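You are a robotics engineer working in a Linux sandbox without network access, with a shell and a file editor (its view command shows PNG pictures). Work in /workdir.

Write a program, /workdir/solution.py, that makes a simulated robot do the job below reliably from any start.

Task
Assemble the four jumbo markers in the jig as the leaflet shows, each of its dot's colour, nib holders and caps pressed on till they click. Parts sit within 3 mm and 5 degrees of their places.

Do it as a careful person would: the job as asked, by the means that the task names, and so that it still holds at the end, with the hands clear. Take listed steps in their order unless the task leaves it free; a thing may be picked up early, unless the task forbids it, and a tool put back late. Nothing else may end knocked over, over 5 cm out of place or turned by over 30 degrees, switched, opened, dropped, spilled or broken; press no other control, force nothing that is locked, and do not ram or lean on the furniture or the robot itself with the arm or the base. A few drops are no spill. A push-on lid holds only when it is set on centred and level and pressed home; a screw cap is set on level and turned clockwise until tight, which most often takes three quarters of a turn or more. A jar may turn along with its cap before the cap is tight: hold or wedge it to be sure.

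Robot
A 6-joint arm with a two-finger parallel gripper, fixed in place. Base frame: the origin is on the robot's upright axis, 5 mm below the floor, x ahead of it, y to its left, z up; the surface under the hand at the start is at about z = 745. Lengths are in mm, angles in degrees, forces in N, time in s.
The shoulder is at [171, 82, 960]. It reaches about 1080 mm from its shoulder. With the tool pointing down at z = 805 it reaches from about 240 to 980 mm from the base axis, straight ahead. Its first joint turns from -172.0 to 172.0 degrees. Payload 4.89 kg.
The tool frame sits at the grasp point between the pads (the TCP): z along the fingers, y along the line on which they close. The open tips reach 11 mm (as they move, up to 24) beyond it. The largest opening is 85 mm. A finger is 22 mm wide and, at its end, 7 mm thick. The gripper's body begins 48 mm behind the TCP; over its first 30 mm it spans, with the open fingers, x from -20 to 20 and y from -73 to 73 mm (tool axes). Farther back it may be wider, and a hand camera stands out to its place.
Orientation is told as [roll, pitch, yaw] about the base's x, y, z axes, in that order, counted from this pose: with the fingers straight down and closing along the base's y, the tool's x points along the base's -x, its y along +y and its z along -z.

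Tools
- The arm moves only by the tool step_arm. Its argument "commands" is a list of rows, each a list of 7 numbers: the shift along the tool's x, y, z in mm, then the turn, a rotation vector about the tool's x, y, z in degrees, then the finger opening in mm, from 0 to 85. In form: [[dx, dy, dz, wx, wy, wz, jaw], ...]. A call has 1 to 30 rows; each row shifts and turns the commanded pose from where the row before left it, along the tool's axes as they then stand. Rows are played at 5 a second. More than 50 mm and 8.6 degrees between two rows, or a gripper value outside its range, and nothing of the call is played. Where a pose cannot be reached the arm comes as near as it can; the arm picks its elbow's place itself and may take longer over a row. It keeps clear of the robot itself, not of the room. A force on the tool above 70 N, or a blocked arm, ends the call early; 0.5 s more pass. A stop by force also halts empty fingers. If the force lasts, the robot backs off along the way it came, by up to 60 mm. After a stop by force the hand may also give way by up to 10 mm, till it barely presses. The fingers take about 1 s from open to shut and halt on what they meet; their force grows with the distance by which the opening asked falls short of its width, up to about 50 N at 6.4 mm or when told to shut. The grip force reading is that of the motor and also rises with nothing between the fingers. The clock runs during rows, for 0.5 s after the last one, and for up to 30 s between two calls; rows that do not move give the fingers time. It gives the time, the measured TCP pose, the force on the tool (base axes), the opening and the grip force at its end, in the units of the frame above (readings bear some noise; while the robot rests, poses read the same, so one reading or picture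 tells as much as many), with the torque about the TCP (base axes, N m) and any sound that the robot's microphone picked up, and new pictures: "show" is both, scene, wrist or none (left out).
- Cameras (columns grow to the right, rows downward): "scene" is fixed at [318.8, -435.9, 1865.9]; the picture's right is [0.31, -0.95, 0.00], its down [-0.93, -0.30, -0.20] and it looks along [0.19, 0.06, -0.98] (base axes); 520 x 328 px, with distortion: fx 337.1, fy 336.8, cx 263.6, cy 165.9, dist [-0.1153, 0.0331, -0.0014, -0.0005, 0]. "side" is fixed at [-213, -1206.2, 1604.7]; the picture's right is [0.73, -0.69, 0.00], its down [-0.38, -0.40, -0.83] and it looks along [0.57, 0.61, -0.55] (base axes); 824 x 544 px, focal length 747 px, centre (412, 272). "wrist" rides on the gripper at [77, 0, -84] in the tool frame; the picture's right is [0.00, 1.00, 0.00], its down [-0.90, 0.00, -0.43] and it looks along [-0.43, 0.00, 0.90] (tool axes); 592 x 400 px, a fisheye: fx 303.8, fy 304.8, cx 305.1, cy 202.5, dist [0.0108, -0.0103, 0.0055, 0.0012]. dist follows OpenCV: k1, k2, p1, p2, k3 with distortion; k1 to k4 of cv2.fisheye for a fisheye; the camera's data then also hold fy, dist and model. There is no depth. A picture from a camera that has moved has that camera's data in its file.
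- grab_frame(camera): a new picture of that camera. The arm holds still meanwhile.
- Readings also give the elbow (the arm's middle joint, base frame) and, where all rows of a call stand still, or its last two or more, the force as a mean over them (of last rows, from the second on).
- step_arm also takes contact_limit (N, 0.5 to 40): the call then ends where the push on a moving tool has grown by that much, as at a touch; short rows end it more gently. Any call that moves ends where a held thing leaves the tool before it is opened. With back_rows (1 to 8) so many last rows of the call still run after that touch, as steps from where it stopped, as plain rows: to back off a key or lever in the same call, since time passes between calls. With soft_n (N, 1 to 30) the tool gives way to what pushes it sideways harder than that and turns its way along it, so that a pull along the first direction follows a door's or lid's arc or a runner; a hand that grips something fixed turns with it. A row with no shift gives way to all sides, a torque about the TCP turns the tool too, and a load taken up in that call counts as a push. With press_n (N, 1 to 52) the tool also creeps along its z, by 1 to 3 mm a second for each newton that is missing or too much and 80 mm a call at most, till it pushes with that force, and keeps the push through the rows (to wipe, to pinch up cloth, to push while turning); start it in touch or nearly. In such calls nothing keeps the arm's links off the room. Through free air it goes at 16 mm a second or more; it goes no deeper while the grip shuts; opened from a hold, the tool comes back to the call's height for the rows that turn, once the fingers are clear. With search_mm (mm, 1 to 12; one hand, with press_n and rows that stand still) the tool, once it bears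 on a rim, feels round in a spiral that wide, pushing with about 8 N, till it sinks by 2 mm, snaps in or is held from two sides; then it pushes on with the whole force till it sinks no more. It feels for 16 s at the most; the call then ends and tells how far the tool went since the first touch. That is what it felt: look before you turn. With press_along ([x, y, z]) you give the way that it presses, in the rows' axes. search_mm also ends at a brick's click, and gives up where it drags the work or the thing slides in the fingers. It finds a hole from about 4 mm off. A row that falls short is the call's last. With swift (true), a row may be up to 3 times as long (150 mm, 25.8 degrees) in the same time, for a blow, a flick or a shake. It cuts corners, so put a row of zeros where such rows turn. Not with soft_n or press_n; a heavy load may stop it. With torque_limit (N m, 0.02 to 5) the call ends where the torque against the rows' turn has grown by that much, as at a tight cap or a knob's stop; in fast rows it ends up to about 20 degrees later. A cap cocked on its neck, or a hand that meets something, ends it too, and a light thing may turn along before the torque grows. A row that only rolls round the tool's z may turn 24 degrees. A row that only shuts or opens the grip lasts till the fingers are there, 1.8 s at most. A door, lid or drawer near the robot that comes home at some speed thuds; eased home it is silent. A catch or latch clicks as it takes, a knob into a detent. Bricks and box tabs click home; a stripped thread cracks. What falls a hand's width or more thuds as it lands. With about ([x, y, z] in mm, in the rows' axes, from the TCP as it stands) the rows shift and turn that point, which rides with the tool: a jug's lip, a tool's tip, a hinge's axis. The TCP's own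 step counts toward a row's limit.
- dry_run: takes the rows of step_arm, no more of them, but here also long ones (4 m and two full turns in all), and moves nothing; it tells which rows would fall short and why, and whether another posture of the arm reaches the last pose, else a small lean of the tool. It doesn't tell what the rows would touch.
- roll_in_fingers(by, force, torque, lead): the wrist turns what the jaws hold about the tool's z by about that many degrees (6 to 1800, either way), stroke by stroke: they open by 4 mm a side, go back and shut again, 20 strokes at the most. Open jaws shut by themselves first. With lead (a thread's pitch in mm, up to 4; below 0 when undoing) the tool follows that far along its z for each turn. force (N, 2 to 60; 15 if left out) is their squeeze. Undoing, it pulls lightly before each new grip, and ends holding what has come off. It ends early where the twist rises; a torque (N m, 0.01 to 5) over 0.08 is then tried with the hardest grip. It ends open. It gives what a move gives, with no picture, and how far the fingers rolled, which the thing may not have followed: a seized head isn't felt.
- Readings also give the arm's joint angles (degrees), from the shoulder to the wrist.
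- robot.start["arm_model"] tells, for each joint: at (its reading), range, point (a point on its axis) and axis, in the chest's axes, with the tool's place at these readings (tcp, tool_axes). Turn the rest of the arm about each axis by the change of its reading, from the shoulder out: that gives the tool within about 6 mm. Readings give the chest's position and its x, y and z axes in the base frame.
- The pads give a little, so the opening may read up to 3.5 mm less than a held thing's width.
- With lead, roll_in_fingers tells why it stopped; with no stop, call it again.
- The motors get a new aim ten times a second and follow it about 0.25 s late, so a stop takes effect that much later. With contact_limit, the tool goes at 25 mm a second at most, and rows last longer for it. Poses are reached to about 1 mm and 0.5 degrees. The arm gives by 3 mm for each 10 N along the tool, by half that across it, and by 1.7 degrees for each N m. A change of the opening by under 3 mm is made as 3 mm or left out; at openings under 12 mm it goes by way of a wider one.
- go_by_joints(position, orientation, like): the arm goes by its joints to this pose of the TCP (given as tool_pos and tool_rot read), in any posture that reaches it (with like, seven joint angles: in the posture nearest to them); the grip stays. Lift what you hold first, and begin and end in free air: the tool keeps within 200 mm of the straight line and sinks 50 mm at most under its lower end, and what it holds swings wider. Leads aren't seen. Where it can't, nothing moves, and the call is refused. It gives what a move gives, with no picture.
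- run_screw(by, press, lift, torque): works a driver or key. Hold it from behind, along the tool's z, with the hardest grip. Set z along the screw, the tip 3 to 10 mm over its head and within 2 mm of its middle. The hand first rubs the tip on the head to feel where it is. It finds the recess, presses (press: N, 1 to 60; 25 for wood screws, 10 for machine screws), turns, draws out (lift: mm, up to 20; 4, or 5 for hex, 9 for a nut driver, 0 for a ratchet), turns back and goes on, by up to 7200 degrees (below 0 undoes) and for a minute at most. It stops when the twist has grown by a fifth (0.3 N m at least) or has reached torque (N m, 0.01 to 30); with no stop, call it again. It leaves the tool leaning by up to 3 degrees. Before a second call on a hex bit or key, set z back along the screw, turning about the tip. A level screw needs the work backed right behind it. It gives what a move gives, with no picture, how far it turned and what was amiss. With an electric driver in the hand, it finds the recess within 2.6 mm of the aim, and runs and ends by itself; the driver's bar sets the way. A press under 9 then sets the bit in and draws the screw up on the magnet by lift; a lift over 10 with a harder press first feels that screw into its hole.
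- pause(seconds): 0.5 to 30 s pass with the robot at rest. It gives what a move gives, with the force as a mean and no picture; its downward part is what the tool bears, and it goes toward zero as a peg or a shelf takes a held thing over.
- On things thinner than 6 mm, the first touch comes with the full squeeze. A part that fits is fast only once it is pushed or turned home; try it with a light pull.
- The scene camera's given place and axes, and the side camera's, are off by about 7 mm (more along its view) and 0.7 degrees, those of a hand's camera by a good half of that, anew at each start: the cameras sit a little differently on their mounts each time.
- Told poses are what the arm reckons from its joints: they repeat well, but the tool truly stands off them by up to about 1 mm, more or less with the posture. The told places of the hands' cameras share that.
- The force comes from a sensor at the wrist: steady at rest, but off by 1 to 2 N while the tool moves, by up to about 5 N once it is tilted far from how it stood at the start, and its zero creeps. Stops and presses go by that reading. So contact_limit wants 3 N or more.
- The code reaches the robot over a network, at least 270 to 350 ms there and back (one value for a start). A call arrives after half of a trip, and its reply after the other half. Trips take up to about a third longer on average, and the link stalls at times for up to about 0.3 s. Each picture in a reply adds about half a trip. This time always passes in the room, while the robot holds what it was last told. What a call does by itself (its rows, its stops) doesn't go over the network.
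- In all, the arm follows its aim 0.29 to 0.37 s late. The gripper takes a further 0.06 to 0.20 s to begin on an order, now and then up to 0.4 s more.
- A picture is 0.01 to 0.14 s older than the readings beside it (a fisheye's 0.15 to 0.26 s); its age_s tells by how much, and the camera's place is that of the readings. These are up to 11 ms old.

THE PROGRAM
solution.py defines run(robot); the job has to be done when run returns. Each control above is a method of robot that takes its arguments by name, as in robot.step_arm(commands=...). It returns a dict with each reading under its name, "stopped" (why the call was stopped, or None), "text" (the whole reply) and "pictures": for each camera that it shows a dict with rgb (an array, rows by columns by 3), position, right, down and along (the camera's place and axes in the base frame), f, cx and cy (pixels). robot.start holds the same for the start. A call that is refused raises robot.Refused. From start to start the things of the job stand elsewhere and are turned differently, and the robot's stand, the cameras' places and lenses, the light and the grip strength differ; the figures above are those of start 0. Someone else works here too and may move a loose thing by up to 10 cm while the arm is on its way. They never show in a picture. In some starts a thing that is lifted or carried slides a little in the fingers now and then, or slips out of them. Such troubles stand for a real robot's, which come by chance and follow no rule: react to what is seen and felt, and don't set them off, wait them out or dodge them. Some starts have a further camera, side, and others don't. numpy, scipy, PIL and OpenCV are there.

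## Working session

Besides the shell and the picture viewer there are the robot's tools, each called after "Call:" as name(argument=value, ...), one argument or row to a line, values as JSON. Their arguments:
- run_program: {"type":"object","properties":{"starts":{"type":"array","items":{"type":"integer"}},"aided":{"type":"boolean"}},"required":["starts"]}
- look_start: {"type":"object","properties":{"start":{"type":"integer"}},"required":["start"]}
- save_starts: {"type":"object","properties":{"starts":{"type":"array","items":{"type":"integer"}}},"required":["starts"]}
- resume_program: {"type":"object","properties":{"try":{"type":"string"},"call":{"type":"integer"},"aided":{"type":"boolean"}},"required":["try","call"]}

Start 0 reads:
clock: 0.0
tool_pos: [464.1, -321.0, 1067.6]
tool_rot: [0.0, 0.1, -0.2]
wrist_force: [0.0, 0.0, 0.0]
wrist_torque: [0.0, 0.0, 0.0]
opening: 85.3
gripper_force: 0.1
joint angles: [-53.5, 1.9, 0.0, 99.2, 101.0, 90.1, -53.2]
elbow: [74.0, -6.9, 1385.0]
chest position: [0.2, 0.0, 960.0]
chest axes: [[1.0, 0.0, 0.0], [0.0, 1.0, 0.0], [0.0, 0.0, 1.0]]
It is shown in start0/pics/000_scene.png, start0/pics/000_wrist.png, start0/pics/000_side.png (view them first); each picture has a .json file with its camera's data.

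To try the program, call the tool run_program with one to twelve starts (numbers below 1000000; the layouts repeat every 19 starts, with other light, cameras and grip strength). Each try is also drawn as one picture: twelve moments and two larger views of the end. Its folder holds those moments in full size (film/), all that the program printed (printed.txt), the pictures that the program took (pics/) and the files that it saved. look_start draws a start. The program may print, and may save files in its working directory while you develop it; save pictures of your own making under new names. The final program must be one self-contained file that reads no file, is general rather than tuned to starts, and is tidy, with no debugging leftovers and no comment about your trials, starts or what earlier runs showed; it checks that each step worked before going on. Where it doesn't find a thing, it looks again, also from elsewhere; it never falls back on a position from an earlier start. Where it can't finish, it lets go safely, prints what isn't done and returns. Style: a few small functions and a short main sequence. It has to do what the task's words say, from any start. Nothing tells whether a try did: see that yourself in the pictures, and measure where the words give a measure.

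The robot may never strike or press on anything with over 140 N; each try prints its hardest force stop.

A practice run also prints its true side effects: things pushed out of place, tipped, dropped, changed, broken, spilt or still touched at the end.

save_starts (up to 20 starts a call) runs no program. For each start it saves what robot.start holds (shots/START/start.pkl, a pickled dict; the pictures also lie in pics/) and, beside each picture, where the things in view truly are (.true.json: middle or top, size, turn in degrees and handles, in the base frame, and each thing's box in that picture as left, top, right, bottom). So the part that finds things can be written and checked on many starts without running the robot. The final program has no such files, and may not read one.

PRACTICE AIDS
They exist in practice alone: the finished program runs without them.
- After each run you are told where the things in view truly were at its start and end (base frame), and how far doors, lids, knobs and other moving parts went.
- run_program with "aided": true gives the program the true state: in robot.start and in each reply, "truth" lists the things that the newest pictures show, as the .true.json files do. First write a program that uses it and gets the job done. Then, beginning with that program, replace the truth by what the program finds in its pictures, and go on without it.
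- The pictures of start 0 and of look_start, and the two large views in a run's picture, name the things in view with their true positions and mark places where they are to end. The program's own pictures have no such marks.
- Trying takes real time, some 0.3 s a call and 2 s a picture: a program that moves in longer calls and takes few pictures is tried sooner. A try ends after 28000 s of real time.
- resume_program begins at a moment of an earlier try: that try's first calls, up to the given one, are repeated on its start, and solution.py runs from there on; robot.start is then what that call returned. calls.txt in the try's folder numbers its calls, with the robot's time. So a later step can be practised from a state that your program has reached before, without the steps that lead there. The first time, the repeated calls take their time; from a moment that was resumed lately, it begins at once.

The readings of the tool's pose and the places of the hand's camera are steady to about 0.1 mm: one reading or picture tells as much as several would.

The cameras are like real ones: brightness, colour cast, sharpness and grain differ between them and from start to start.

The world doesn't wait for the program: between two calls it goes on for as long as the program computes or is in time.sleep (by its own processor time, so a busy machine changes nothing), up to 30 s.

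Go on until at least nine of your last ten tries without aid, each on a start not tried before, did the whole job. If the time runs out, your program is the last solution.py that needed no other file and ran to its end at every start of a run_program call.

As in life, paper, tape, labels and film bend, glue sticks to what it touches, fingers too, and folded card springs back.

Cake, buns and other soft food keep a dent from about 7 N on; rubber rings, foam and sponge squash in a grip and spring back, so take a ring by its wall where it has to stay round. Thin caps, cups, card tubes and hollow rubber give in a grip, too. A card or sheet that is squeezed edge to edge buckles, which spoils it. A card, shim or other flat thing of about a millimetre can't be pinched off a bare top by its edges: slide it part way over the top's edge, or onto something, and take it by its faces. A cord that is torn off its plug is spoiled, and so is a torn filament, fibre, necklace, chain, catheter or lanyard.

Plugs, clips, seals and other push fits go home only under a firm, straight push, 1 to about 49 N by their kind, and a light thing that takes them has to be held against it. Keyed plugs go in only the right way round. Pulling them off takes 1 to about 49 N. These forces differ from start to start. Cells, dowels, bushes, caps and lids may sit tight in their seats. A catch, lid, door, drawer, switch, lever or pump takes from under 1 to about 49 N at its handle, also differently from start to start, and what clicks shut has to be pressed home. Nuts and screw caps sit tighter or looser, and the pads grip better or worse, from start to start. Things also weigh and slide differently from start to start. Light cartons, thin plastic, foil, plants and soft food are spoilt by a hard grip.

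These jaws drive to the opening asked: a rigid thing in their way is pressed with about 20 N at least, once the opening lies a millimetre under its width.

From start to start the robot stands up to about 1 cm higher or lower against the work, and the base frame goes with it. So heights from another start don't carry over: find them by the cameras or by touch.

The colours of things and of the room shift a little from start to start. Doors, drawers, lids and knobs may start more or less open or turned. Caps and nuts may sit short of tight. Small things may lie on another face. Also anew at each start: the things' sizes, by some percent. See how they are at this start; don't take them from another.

```bash
cd /workdir; ls -laR . | head -50; for f in start0/pics/*.json; do echo $f; cat $f; echo; done; nproc; free -g; python3 -c "import cv2, scipy, numpy; print(cv2.__version__, scipy.__version__, numpy.__version__)"
```

```text
.:
total 16
drwxr-xr-x  4 agent agent 4096 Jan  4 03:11 .
drwxr-xr-x 22 root  root  4096 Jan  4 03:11 ..
drwxr-xr-x  2 agent agent 4096 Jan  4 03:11 pics
drwxr-xr-x  3 agent agent 4096 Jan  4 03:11 start0

./pics:
total 8
drwxr-xr-x 2 agent agent 4096 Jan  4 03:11 .
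drwxr-xr-x 4 agent agent 4096 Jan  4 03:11 ..

./start0:
total 12
drwxr-xr-x 3 agent agent 4096 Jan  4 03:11 .
drwxr-xr-x 4 agent agent 4096 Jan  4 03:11 ..
drwxr-xr-x 2 agent agent 4096 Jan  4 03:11 pics

./start0/pics:
total 1220
drwxr-xr-x 2 agent agent   4096 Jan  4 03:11 .
drwxr-xr-x 3 agent agent   4096 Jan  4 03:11 ..
-rw-r--r-- 1 agent agent    277 Jan  1  1970 000_scene.json
-rw-r--r-- 1 agent agent 240956 Jan  1  1970 000_scene.png
-rw-r--r-- 1 agent agent    199 Jan  1  1970 000_side.json
-rw-r--r-- 1 agent agent 666233 Jan  1  1970 000_side.png
-rw-r--r-- 1 agent agent    269 Jan  1  1970 000_wrist.json
-rw-r--r-- 1 agent agent 317911 Jan  1  1970 000_wrist.png
start0/pics/000_scene.json
{"position": [318.8, -435.9, 1865.9], "right": [0.3072, -0.9517, 0.0], "down": [-0.9322, -0.3009, -0.2009], "along": [0.1912, 0.0617, -0.9796], "f": 337.1, "cx": 263.6, "cy": 165.9, "fy": 336.8, "dist": [-0.1153, 0.0331, -0.0014, -0.0005, 0], "model": "radial", "age_s": 0.087}
start0/pics/000_side.json
{"position": [-213.0, -1206.2, 1604.7], "right": [0.7261, -0.6876, 0.0], "down": [-0.3791, -0.4003, -0.8343], "along": [0.5736, 0.6058, -0.5513], "f": 747.3, "cx": 412.0, "cy": 272.0, "age_s": 0.073}
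start0/pics/000_wrist.json
{"position": [385.4, -319.5, 1151.8], "right": [0.0042, 1.0, -0.0013], "down": [0.903, -0.0032, 0.4296], "along": [0.4296, -0.0029, -0.903], "f": 303.8, "cx": 305.1, "cy": 202.5, "fy": 304.8, "dist": [0.0108, -0.0103, 0.0055, 0.0012], "model": "fisheye", "age_s": 0.21}
2
               total        used        free      shared  buff/cache   available
Mem:               3           0           3           0           0           3
Swap:              0           0           0
4.12.0 1.16.1 2.3.5
```

View /workdir/start0/pics/000_scene.png

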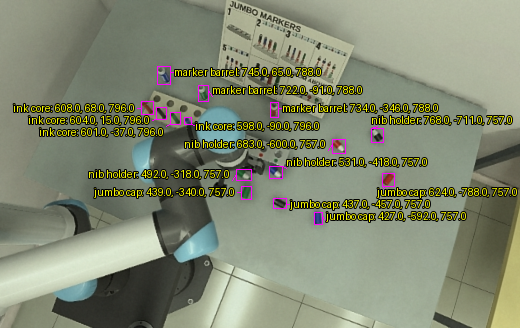

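View /workdir/start0/pics/000_wrist.png

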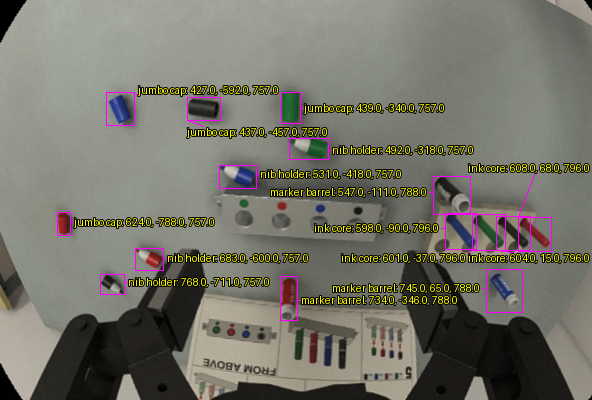

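View /workdir/start0/pics/000_side.png

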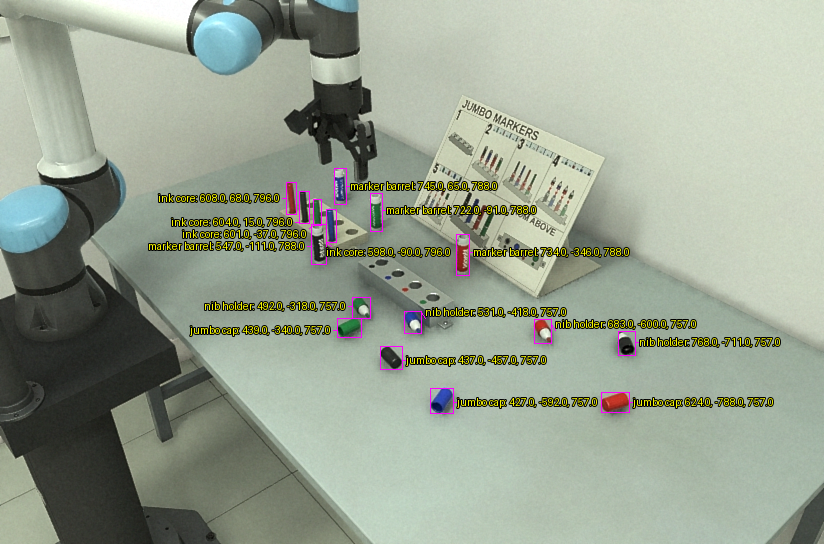

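Call:
save_starts(
  starts=[0,1,2,3,4,5,6,7,8,9,10,11,12,13,14,15,16,17,18],
)

```text
shots/0: start.pkl, pics/000_scene.true.json, pics/000_wrist.true.json, pics/000_side.true.json
shots/1: start.pkl, pics/000_scene.true.json, pics/000_wrist.true.json, pics/000_side.true.json
shots/2: start.pkl, pics/000_scene.true.json, pics/000_wrist.true.json, pics/000_side.true.json
shots/3: start.pkl, pics/000_scene.true.json, pics/000_wrist.true.json, pics/000_side.true.json
shots/4: start.pkl, pics/000_scene.true.json, pics/000_wrist.true.json, pics/000_side.true.json
shots/5: start.pkl, pics/000_scene.true.json, pics/000_wrist.true.json, pics/000_side.true.json
shots/6: start.pkl, pics/000_scene.true.json, pics/000_wrist.true.json, pics/000_side.true.json
shots/7: start.pkl, pics/000_scene.true.json, pics/000_wrist.true.json, pics/000_side.true.json
shots/8: start.pkl, pics/000_scene.true.json, pics/000_wrist.true.json, pics/000_side.true.json
shots/9: start.pkl, pics/000_scene.true.json, pics/000_wrist.true.json, pics/000_side.true.json
shots/10: start.pkl, pics/000_scene.true.json, pics/000_wrist.true.json, pics/000_side.true.json
shots/11: start.pkl, pics/000_scene.true.json, pics/000_wrist.true.json, pics/000_side.true.json
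shots/12: start.pkl, pics/000_scene.true.json, pics/000_wrist.true.json, pics/000_side.true.json
shots/13: start.pkl, pics/000_scene.true.json, pics/000_wrist.true.json, pics/000_side.true.json
shots/14: start.pkl, pics/000_scene.true.json, pics/000_wrist.true.json, pics/000_side.true.json
shots/15: start.pkl, pics/000_scene.true.json, pics/000_wrist.true.json, pics/000_side.true.json
shots/16: start.pkl, pics/000_scene.true.json, pics/000_wrist.true.json, pics/000_side.true.json
shots/17: start.pkl, pics/000_scene.true.json, pics/000_wrist.true.json, pics/000_side.true.json
shots/18: start.pkl, pics/000_scene.true.json, pics/000_wrist.true.json, pics/000_side.true.json
```

```bash
cd /workdir; ls shots/0/pics; cat shots/0/pics/000_side.true.json; echo; python3 -c "
import pickle
s=pickle.load(open('shots/0/start.pkl','rb'))
for k,v in s.items():
    if k=='pictures':
        for c,p in v.items():
            print(c,{kk:(vv if kk!='rgb' else vv.shape) for kk,vv in p.items()})
    else: print(k,repr(v))
"
```

```text
000_scene.json
000_scene.png
000_scene.true.json
000_side.json
000_side.png
000_side.true.json
000_wrist.json
000_wrist.png
000_wrist.true.json
{"time_s": 0.0, "things": [{"name": "marker barrel", "centre": [547.0, -111.0, 788.0], "size": [25.0, 25.0, 85.0], "yaw": -58.0, "tilt": 0, "foot_top_z": [745.0, 830.0], "box": [311, 224, 326, 264]}, {"name": "ink core", "centre": [604.0, 15.0, 796.0], "size": [15.0, 14.0, 92.0], "yaw": -94.0, "tilt": 0, "foot_top_z": [750.0, 841.0], "box": [299, 191, 309, 223]}, {"name": "marker barrel", "centre": [745.0, 65.0, 788.0], "size": [25.0, 25.0, 85.0], "yaw": -145.0, "tilt": 0, "foot_top_z": [745.0, 830.0], "box": [334, 168, 346, 204]}, {"name": "ink core", "centre": [598.0, -90.0, 796.0], "size": [15.0, 14.0, 92.0], "yaw":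 -94.0, "tilt": 0, "foot_top_z": [750.0, 841.0], "box": [326, 209, 336, 242]}, {"name": "marker barrel", "centre": [734.0, -346.0, 788.0], "size": [25.0, 25.0, 85.0], "yaw": -70.0, "tilt": 0, "foot_top_z": [745.0, 830.0], "box": [456, 234, 469, 275]}, {"name": "ink core", "centre": [608.0, 68.0, 796.0], "size": [15.0, 14.0, 92.0], "yaw": -94.0, "tilt": 0, "foot_top_z": [750.0, 841.0], "box": [286, 182, 296, 214]}, {"name": "marker barrel", "centre": [722.0, -91.0, 788.0], "size": [25.0, 25.0, 85.0], "yaw": 163.0, "tilt": 0, "foot_top_z": [745.0, 830.0], "box": [370, 193, 382, 231]}, {"name": "ink core", "centre": [601.0, -37.0, 796.0], "size": [15.0, 14.0, 92.0], "yaw": -94.0, "tilt": 0, "foot_top_z": [750.0, 841.0], "box": [313, 199, 321, 225]}, {"name": "nib holder", "centre": [768.0, -711.0, 757.0], "size": [25.0, 25.0, 51.0], "yaw": 48.0, "tilt": 90, "foot_top_z": [745.0, 770.0], "box": [618, 331, 635, 355]}, {"name": "jumbo cap", "centre": [437.0, -457.0, 757.0], "size": [24.0, 24.0, 38.0], "yaw": -101.0, "tilt": 90, "foot_top_z": [745.0, 769.0], "box": [380, 346, 402, 369]}, {"name": "nib holder", "centre": [531.0, -418.0, 757.0], "size": [25.0, 25.0, 51.0], "yaw": -115.0, "tilt": 90, "foot_top_z": [745.0, 770.0], "box": [404, 311, 421, 333]}, {"name": "jumbo cap", "centre": [427.0, -592.0, 757.0], "size": [24.0, 24.0, 38.0], "yaw": 20.0, "tilt": 90, "foot_top_z": [745.0, 769.0], "box": [430, 388, 453, 413]}, {"name": "nib holder", "centre": [683.0, -600.0, 757.0], "size": [25.0, 25.0, 51.0], "yaw": -121.0, "tilt": 90, "foot_top_z": [745.0, 770.0], "box": [534, 319, 551, 343]}, {"name": "jumbo cap", "centre": [624.0, -788.0, 757.0], "size": [24.0, 24.0, 38.0], "yaw": 158.0, "tilt": 90, "foot_top_z": [745.0, 769.0], "box": [601, 392, 629, 412]}, {"name": "nib holder",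 "centre": [492.0, -318.0, 757.0], "size": [25.0, 25.0, 51.0], "yaw": -107.0, "tilt": 90, "foot_top_z": [745.0, 770.0], "box": [352, 297, 370, 318]}, {"name": "jumbo cap", "centre": [439.0, -340.0, 757.0], "size": [24.0, 24.0, 38.0], "yaw": -3.0, "tilt": 90, "foot_top_z": [745.0, 769.0], "box": [337, 318, 361, 337]}]}
stopped None
text 'clock: 0.0\ntool_pos: [464.1, -321.0, 1067.6]\ntool_rot: [0.0, 0.1, -0.2]\nwrist_force: [0.0, 0.0, 0.0]\nwrist_torque: [0.0, 0.0, 0.0]\nopening: 85.3\ngripper_force: 0.1\njoint angles: [-53.5, 1.9, 0.0, 99.2, 101.0, 90.1, -53.2]\nelbow: [74.0, -6.9, 1385.0]\nchest position: [0.2, 0.0, 960.0]\nchest axes: [[1.0, 0.0, 0.0], [0.0, 1.0, 0.0], [0.0, 0.0, 1.0]]'
clock 0.0
tool_pos [464.1, -321.0, 1067.6]
tool_rot [0.0, 0.1, -0.2]
wrist_force [0.0, 0.0, 0.0]
wrist_torque [0.0, 0.0, 0.0]
opening 85.3
gripper_force 0.1
joint angles [-53.5, 1.9, 0.0, 99.2, 101.0, 90.1, -53.2]
elbow [74.0, -6.9, 1385.0]
chest position [0.2, 0.0, 960.0]
chest axes [[1.0, 0.0, 0.0], [0.0, 1.0, 0.0], [0.0, 0.0, 1.0]]
scene {'position': array([ 318.8, -435.9, 1865.9]), 'right': array([ 0.3072, -0.9517,  0.    ]), 'down': array([-0.9322, -0.3009, -0.2009]), 'along': array([ 0.1912,  0.0617, -0.9796]), 'f': 337.1, 'cx': 263.6, 'cy': 165.9, 'fy': 336.8, 'dist': array([-0.1153,  0.0331, -0.0014, -0.0005,  0.    ]), 'model': 'radial', 'age_s': 0.087, 'rgb': (328, 520, 3)}
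wrist {'position': array([ 385.4, -319.5, 1151.8]), 'right': array([ 0.0042,  1.    , -0.0013]), 'down': array([ 0.903 , -0.0032,  0.4296]), 'along': array([ 0.4296, -0.0029, -0.903 ]), 'f': 303.8, 'cx': 305.1, 'cy': 202.5, 'fy': 304.8, 'dist': array([ 0.0108, -0.0103,  0.0055,  0.0012]), 'model': 'fisheye', 'age_s': 0.21, 'rgb': (400, 592, 3)}
side {'position': array([ -213. , -1206.2,  1604.7]), 'right': array([ 0.7261, -0.6876,  0.    ]), 'down': array([-0.3791, -0.4003, -0.8343]), 'along': array([ 0.5736,  0.6058, -0.5513]), 'f': 747.3, 'cx': 412.0, 'cy': 272.0, 'age_s': 0.073, 'rgb': (544, 824, 3)}
arm_model {'at': [-53.47, 1.86, 0.0, 99.19, 101.05, 90.07, -53.24], 'range': [[-170.0, 170.0], [-95.0, 112.0], [0.0, 0.0], [2.0, 164.0], [-66.0, 273.0], [-170.0, 170.0], [-175.0, 175.0]], 'point': [[60.0, 0.0, 0.0], [170.9, 82.1, 0.0], [170.9, 82.1, 0.0], [73.9, -6.9, 424.8], [302.9, -316.1, 349.6], [404.9, -240.5, 349.6], [464.3, -320.9, 249.6]], 'axis': [[0.0, 0.0, 1.0], [0.8035, 0.5953, 0.0], [0.0, 0.0, 0.0], [0.8035, 0.5953, 0.0], [-0.8035, -0.5953, 0.0], [-0.5953, 0.8035, 0.0001], [-0.001, -0.0007, -1.0]], 'slides': [False, False, False, False, False, False, False], 'tcp': [464.2, -321.0, 107.6], 'tool_axes': [[-1.0, 0.004, 0.001], [0.004, 1.0, -0.0007], [-0.001, -0.0007, -1.0]]}
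```

```bash
cd /workdir; mkdir -p v; python3 -c "
import pickle, cv2, numpy as np
s=pickle.load(open('shots/0/start.pkl','rb'))
im=s['pictures']['side']['rgb'][80:310,400:620]
cv2.imwrite('v/a.png',cv2.resize(im,None,fx=5,fy=5,interpolation=cv2.INTER_CUBIC)[...,::-1])
im=s['pictures']['wrist']['rgb']
cv2.imwrite('v/b.png',cv2.resize(im,None,fx=2.5,fy=2.5,interpolation=cv2.INTER_CUBIC)[...,::-1])
im=s['pictures']['side']['rgb'][150:430,270:650]
cv2.imwrite('v/c.png',cv2.resize(im,None,fx=4,fy=4,interpolation=cv2.INTER_CUBIC)[...,::-1])
"
```

```text
(no output)
```

View /workdir/v/a.png

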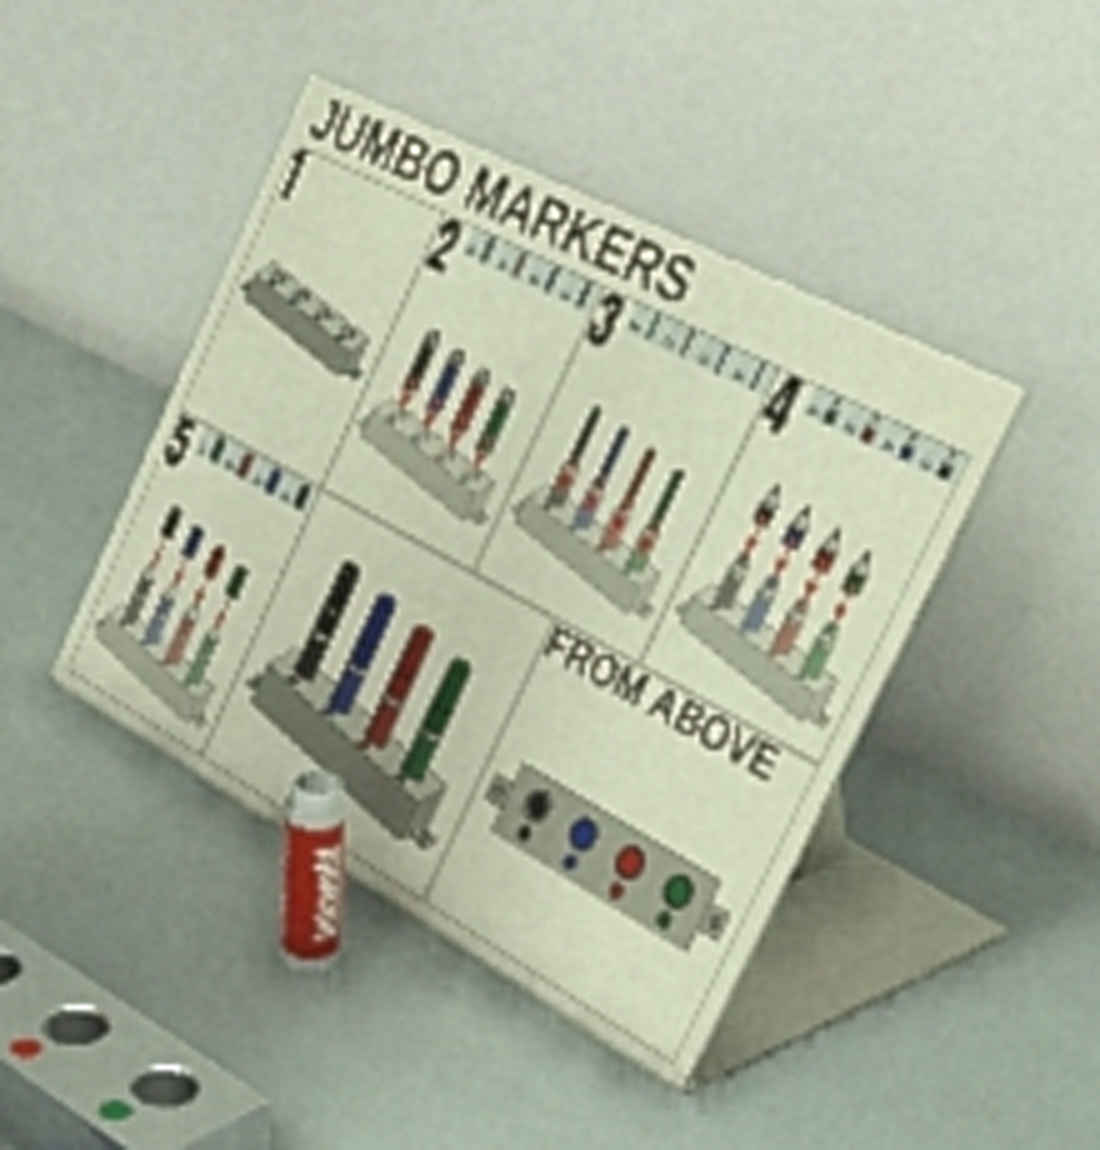

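View /workdir/v/b.png

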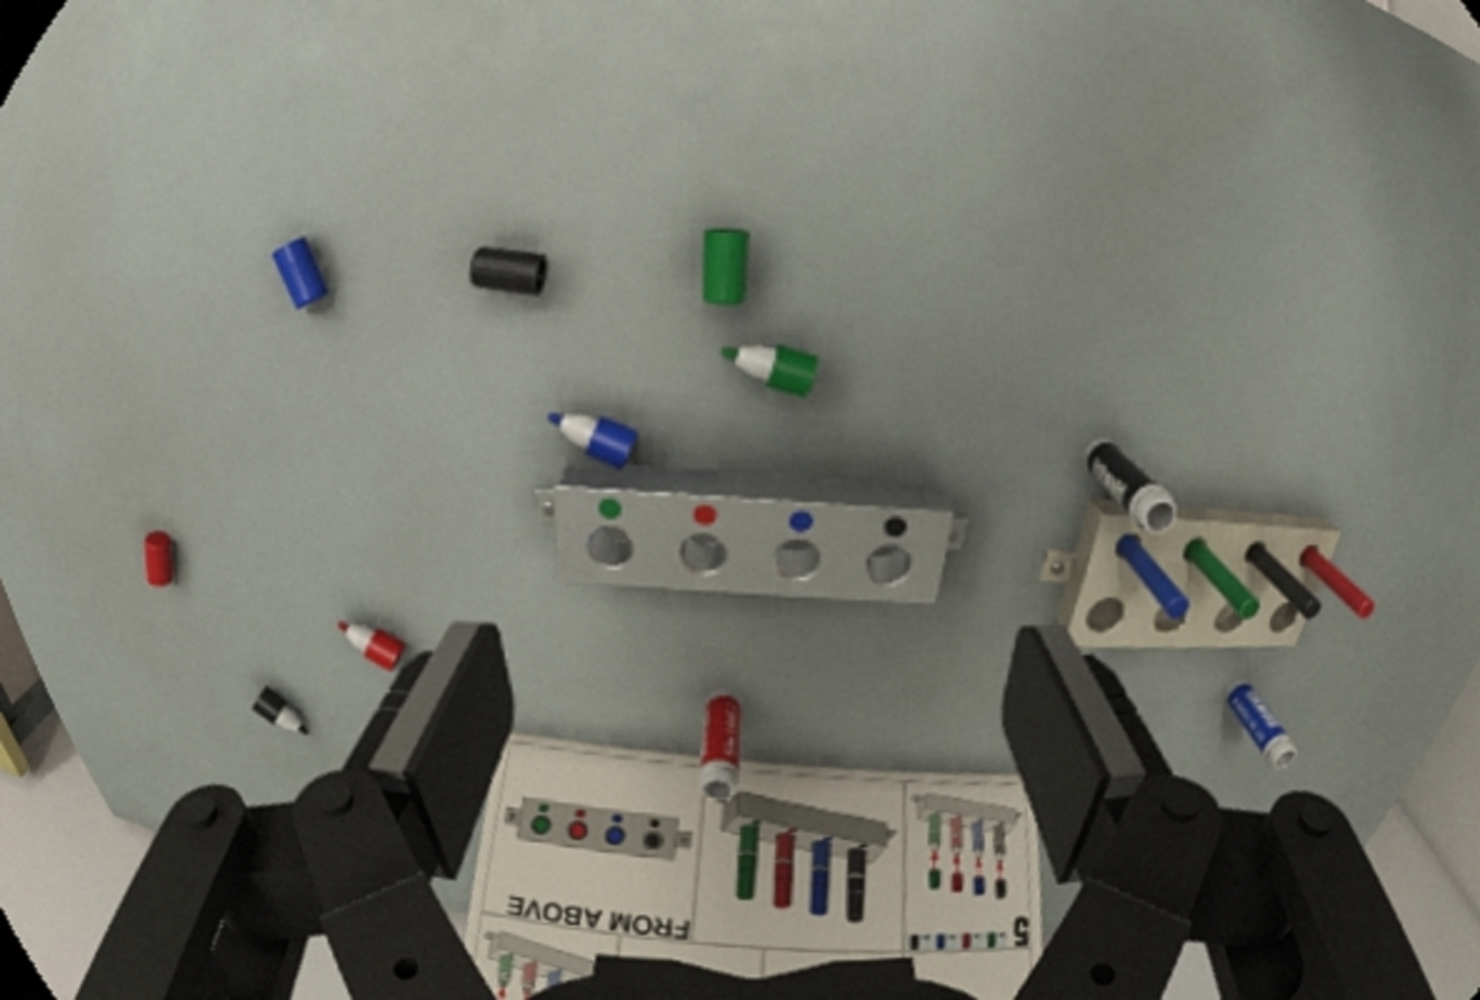

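View /workdir/v/c.png

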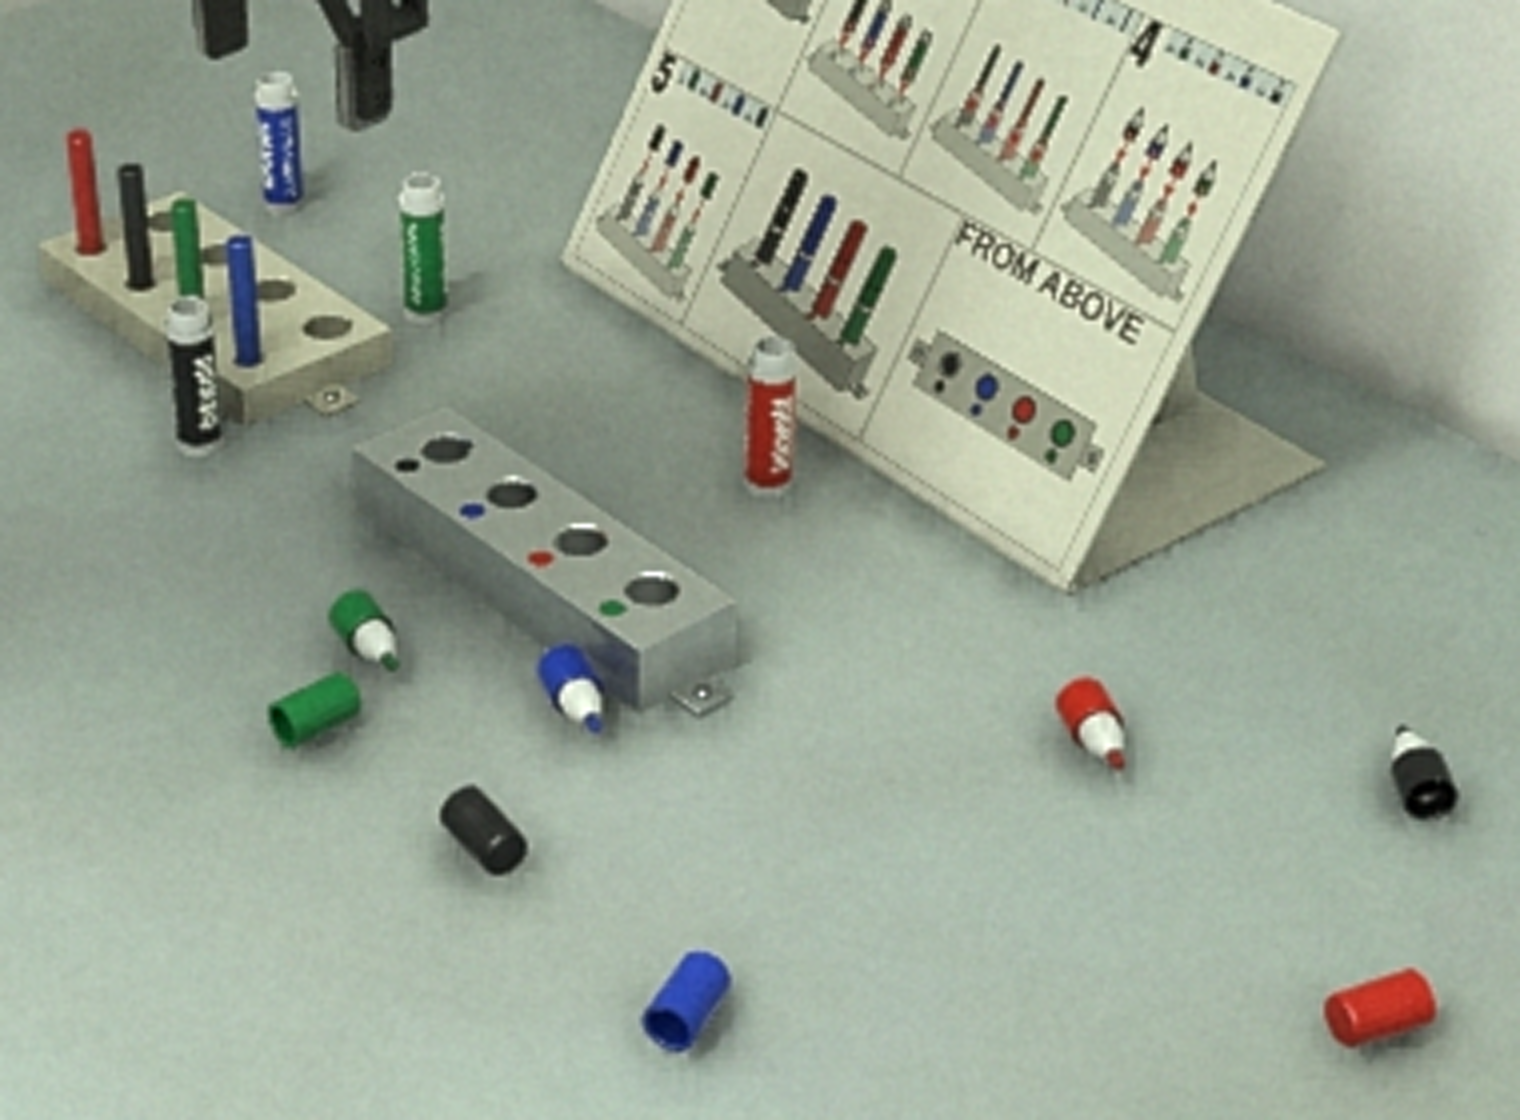

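```bash
cd /workdir; python3 -c "
import pickle, cv2, numpy as np, json
ims=[]
for i in range(19):
    s=pickle.load(open(f'shots/{i}/start.pkl','rb'))
    im=s['pictures']['side']['rgb'].copy()
    cv2.putText(im,str(i),(10,40),0,1.3,(255,0,0),3)
    ims.append(im)
    print(i,s['tool_pos'],s['tool_rot'],s['joint angles'],s['chest position'],{c:(p['rgb'].shape,p['f'],p['position'].tolist()) for c,p in s['pictures'].items()})
ims.append(ims[0]*0)
for k in range(5):
    a=ims[4*k:4*k+4]
    cv2.imwrite(f'v/side{k}.png',np.vstack([np.hstack(a[:2]),np.hstack(a[2:])])[...,::-1])
"
```

```text
0 [464.1, -321.0, 1067.6] [0.0, 0.1, -0.2] [-53.5, 1.9, 0.0, 99.2, 101.0, 90.1, -53.2] [0.2, 0.0, 960.0] {'scene': ((328, 520, 3), 337.1, [318.8, -435.9, 1865.9]), 'wrist': ((400, 592, 3), 303.8, [385.4, -319.5, 1151.8]), 'side': ((544, 824, 3), 747.3, [-213.0, -1206.2, 1604.7])}
1 [219.1, 565.0, 1064.5] [0.0, 0.0, 0.0] [61.1, 11.6, 0.0, 88.6, 100.3, 90.0, 61.1] [0.1, -0.1, 960.1] {'scene': ((328, 520, 3), 266.3, [299.9, 666.1, 1904.4]), 'wrist': ((400, 592, 3), 303.8, [140.2, 566.3, 1148.7]), 'side': ((544, 824, 3), 717.5, [-523.6, 740.1, 1410.1])}
2 [440.1, 462.9, 1012.5] [0.0, 0.0, 0.0] [37.7, 14.9, 0.0, 92.3, 107.3, 90.0, 37.7] [-0.1, 0.1, 960.0] {'scene': ((328, 520, 3), 382.8, [605.2, -69.3, 1919.5]), 'wrist': ((400, 592, 3), 303.8, [361.6, 464.3, 1096.5]), 'side': ((544, 824, 3), 747.3, [-147.1, -743.1, 1744.6])}
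3 [369.9, -366.6, 1067.4] [0.0, 0.0, 0.1] [-66.0, -3.2, 0.0, 104.2, 101.0, 90.0, -66.1] [-0.1, 0.0, 960.0] {'scene': ((328, 520, 3), 399.8, [279.0, 44.0, 1830.5]), 'wrist': ((400, 592, 3), 303.8, [291.2, -365.7, 1151.8]), 'side': ((544, 824, 3), 531.1, [535.7, -746.9, 1606.8])}
4 [303.2, -394.4, 1082.1] [-0.1, 0.1, 0.0] [-75.1, -5.9, 0.0, 104.6, 98.7, 90.1, -75.2] [0.1, 0.0, 960.0] {'scene': ((328, 520, 3), 354.7, [326.3, -75.4, 1807.8]), 'wrist': ((400, 592, 3), 303.8, [224.6, -393.4, 1166.4]), 'side': ((544, 824, 3), 701.1, [99.1, 435.3, 1423.9])}
5 [559.2, 39.5, 1092.5] [0.0, 0.0, 0.1] [-11.0, -0.9, 0.0, 98.3, 97.4, 90.0, -11.0] [0.0, -0.0, 960.0] {'scene': ((328, 520, 3), 269.3, [696.0, -238.4, 1840.1]), 'wrist': ((400, 592, 3), 303.8, [480.3, 40.6, 1176.6]), 'side': ((544, 824, 3), 687.6, [198.3, 357.0, 1449.2])}
6 [545.9, 126.5, 1022.4] [0.0, 0.0, -0.1] [-0.9, 1.5, 0.0, 106.4, 107.9, 90.0, -0.8] [-0.2, -0.1, 960.0] {'scene': ((328, 520, 3), 271.1, [640.7, 28.0, 1881.1]), 'wrist': ((400, 592, 3), 303.8, [467.1, 127.9, 1106.6]), 'side': ((544, 824, 3), 747.3, [-664.8, -666.6, 2014.7])}
7 [429.8, -333.1, 1073.8] [0.0, 0.0, 0.0] [-57.7, -0.9, 0.0, 101.0, 100.2, 90.0, -57.7] [-0.1, -0.1, 960.0] {'scene': ((328, 520, 3), 339.3, [682.7, -146.5, 1866.6]), 'wrist': ((400, 592, 3), 303.8, [351.0, -332.0, 1157.8]), 'side': ((544, 824, 3), 747.3, [179.5, 215.2, 1668.7])}
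8 [558.8, -128.5, 1030.4] [0.0, 0.0, 0.0] [-29.5, 2.9, 0.0, 103.7, 106.6, 90.0, -29.5] [-0.1, 0.1, 959.9] {'scene': ((328, 520, 3), 355.5, [827.4, -227.5, 1881.3]), 'wrist': ((400, 592, 3), 303.8, [480.0, -127.3, 1114.7]), 'side': ((544, 824, 3), 563.2, [217.5, -705.3, 1654.8])}
9 [203.8, -573.4, 1029.5] [0.0, 0.0, 0.0] [-89.0, 13.2, 0.0, 91.9, 105.1, 90.0, -89.0] [0.0, -0.2, 960.0] {'scene': ((328, 520, 3), 319.8, [300.1, -253.6, 1880.0]), 'wrist': ((400, 592, 3), 303.8, [125.0, -572.2, 1113.9]), 'side': ((544, 824, 3), 747.3, [643.5, 265.2, 1957.2])}
10 [627.0, 18.1, 1099.3] [0.0, 0.0, -0.1] [-11.8, 8.3, 0.0, 87.4, 95.7, 90.0, -11.8] [0.0, -0.0, 959.9] {'scene': ((328, 520, 3), 399.8, [705.5, -215.8, 2186.6]), 'wrist': ((400, 592, 3), 303.8, [548.5, 19.5, 1183.5]), 'side': ((544, 824, 3), 694.4, [222.3, -737.1, 1539.7])}
11 [178.3, -529.9, 1014.9] [0.0, 0.0, 0.0] [-91.7, 7.4, 0.0, 101.2, 108.6, 90.0, -91.7] [-0.1, 0.1, 960.0] {'scene': ((328, 520, 3), 362.8, [647.7, -363.5, 2220.7]), 'wrist': ((400, 592, 3), 303.8, [99.3, -528.7, 1099.1]), 'side': ((544, 824, 3), 535.7, [841.4, 273.2, 1588.5])}
12 [555.2, 267.2, 1028.6] [0.0, 0.0, 0.1] [14.6, 9.5, 0.0, 96.6, 106.1, 90.0, 14.5] [-0.1, -0.1, 960.1] {'scene': ((328, 520, 3), 269.2, [403.8, -295.6, 1795.8]), 'wrist': ((400, 592, 3), 303.8, [476.6, 268.2, 1112.5]), 'side': ((544, 824, 3), 679.1, [89.0, -836.1, 1827.5])}
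13 [547.3, 88.6, 1020.2] [0.0, 0.1, 0.0] [-5.4, 0.7, 0.0, 107.6, 108.2, 90.0, -5.3] [-0.0, -0.1, 959.9] {'scene': ((328, 520, 3), 331.4, [426.1, 217.0, 1860.0]), 'wrist': ((400, 592, 3), 303.8, [468.8, 89.9, 1104.5]), 'side': ((544, 824, 3), 573.6, [908.3, -308.9, 1564.5])}
14 [324.2, -367.2, 1036.4] [0.0, 0.0, 0.0] [-71.5, -6.2, 0.0, 111.6, 105.4, 90.0, -71.5] [0.0, 0.0, 960.0] {'scene': ((328, 520, 3), 362.1, [386.9, 43.6, 1837.3]), 'wrist': ((400, 592, 3), 303.8, [245.6, -366.3, 1120.5]), 'side': ((544, 824, 3), 673.5, [178.8, -729.7, 1687.0])}
15 [584.6, -226.6, 1078.7] [0.0, 0.0, 0.1] [-36.9, 9.2, 0.0, 89.4, 98.6, 90.0, -37.0] [-0.0, -0.0, 959.9] {'scene': ((328, 520, 3), 386.0, [873.3, -223.5, 1821.6]), 'wrist': ((400, 592, 3), 303.8, [506.1, -225.2, 1162.9]), 'side': ((544, 824, 3), 597.2, [190.9, -849.5, 1602.9])}
16 [548.4, 115.3, 1048.9] [-0.1, 0.0, 0.0] [-2.2, 0.4, 0.0, 103.5, 103.9, 90.1, -2.2] [0.0, -0.2, 960.1] {'scene': ((328, 520, 3), 268.0, [692.1, -193.5, 1854.9]), 'wrist': ((400, 592, 3), 303.8, [469.4, 116.6, 1133.1]), 'side': ((544, 824, 3), 587.4, [282.6, -838.5, 1379.2])}
17 [338.8, -441.2, 1086.8] [0.0, 0.0, 0.0] [-72.6, 2.3, 0.0, 95.9, 98.2, 90.0, -72.6] [-0.0, 0.1, 959.9] {'scene': ((328, 520, 3), 253.5, [68.7, -843.7, 1819.6]), 'wrist': ((400, 592, 3), 303.8, [260.1, -440.2, 1170.9]), 'side': ((544, 824, 3), 747.3, [-714.8, -530.5, 1838.6])}
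18 [515.9, -380.8, 1052.7] [0.0, 0.0, 0.1] [-52.9, 12.9, 0.0, 88.8, 101.7, 90.0, -53.0] [-0.0, 0.0, 960.0] {'scene': ((328, 520, 3), 380.9, [168.3, 76.3, 1867.3]), 'wrist': ((400, 592, 3), 303.8, [437.2, -379.7, 1137.2]), 'side': ((544, 824, 3), 512.4, [561.1, 541.6, 1654.5])}
```

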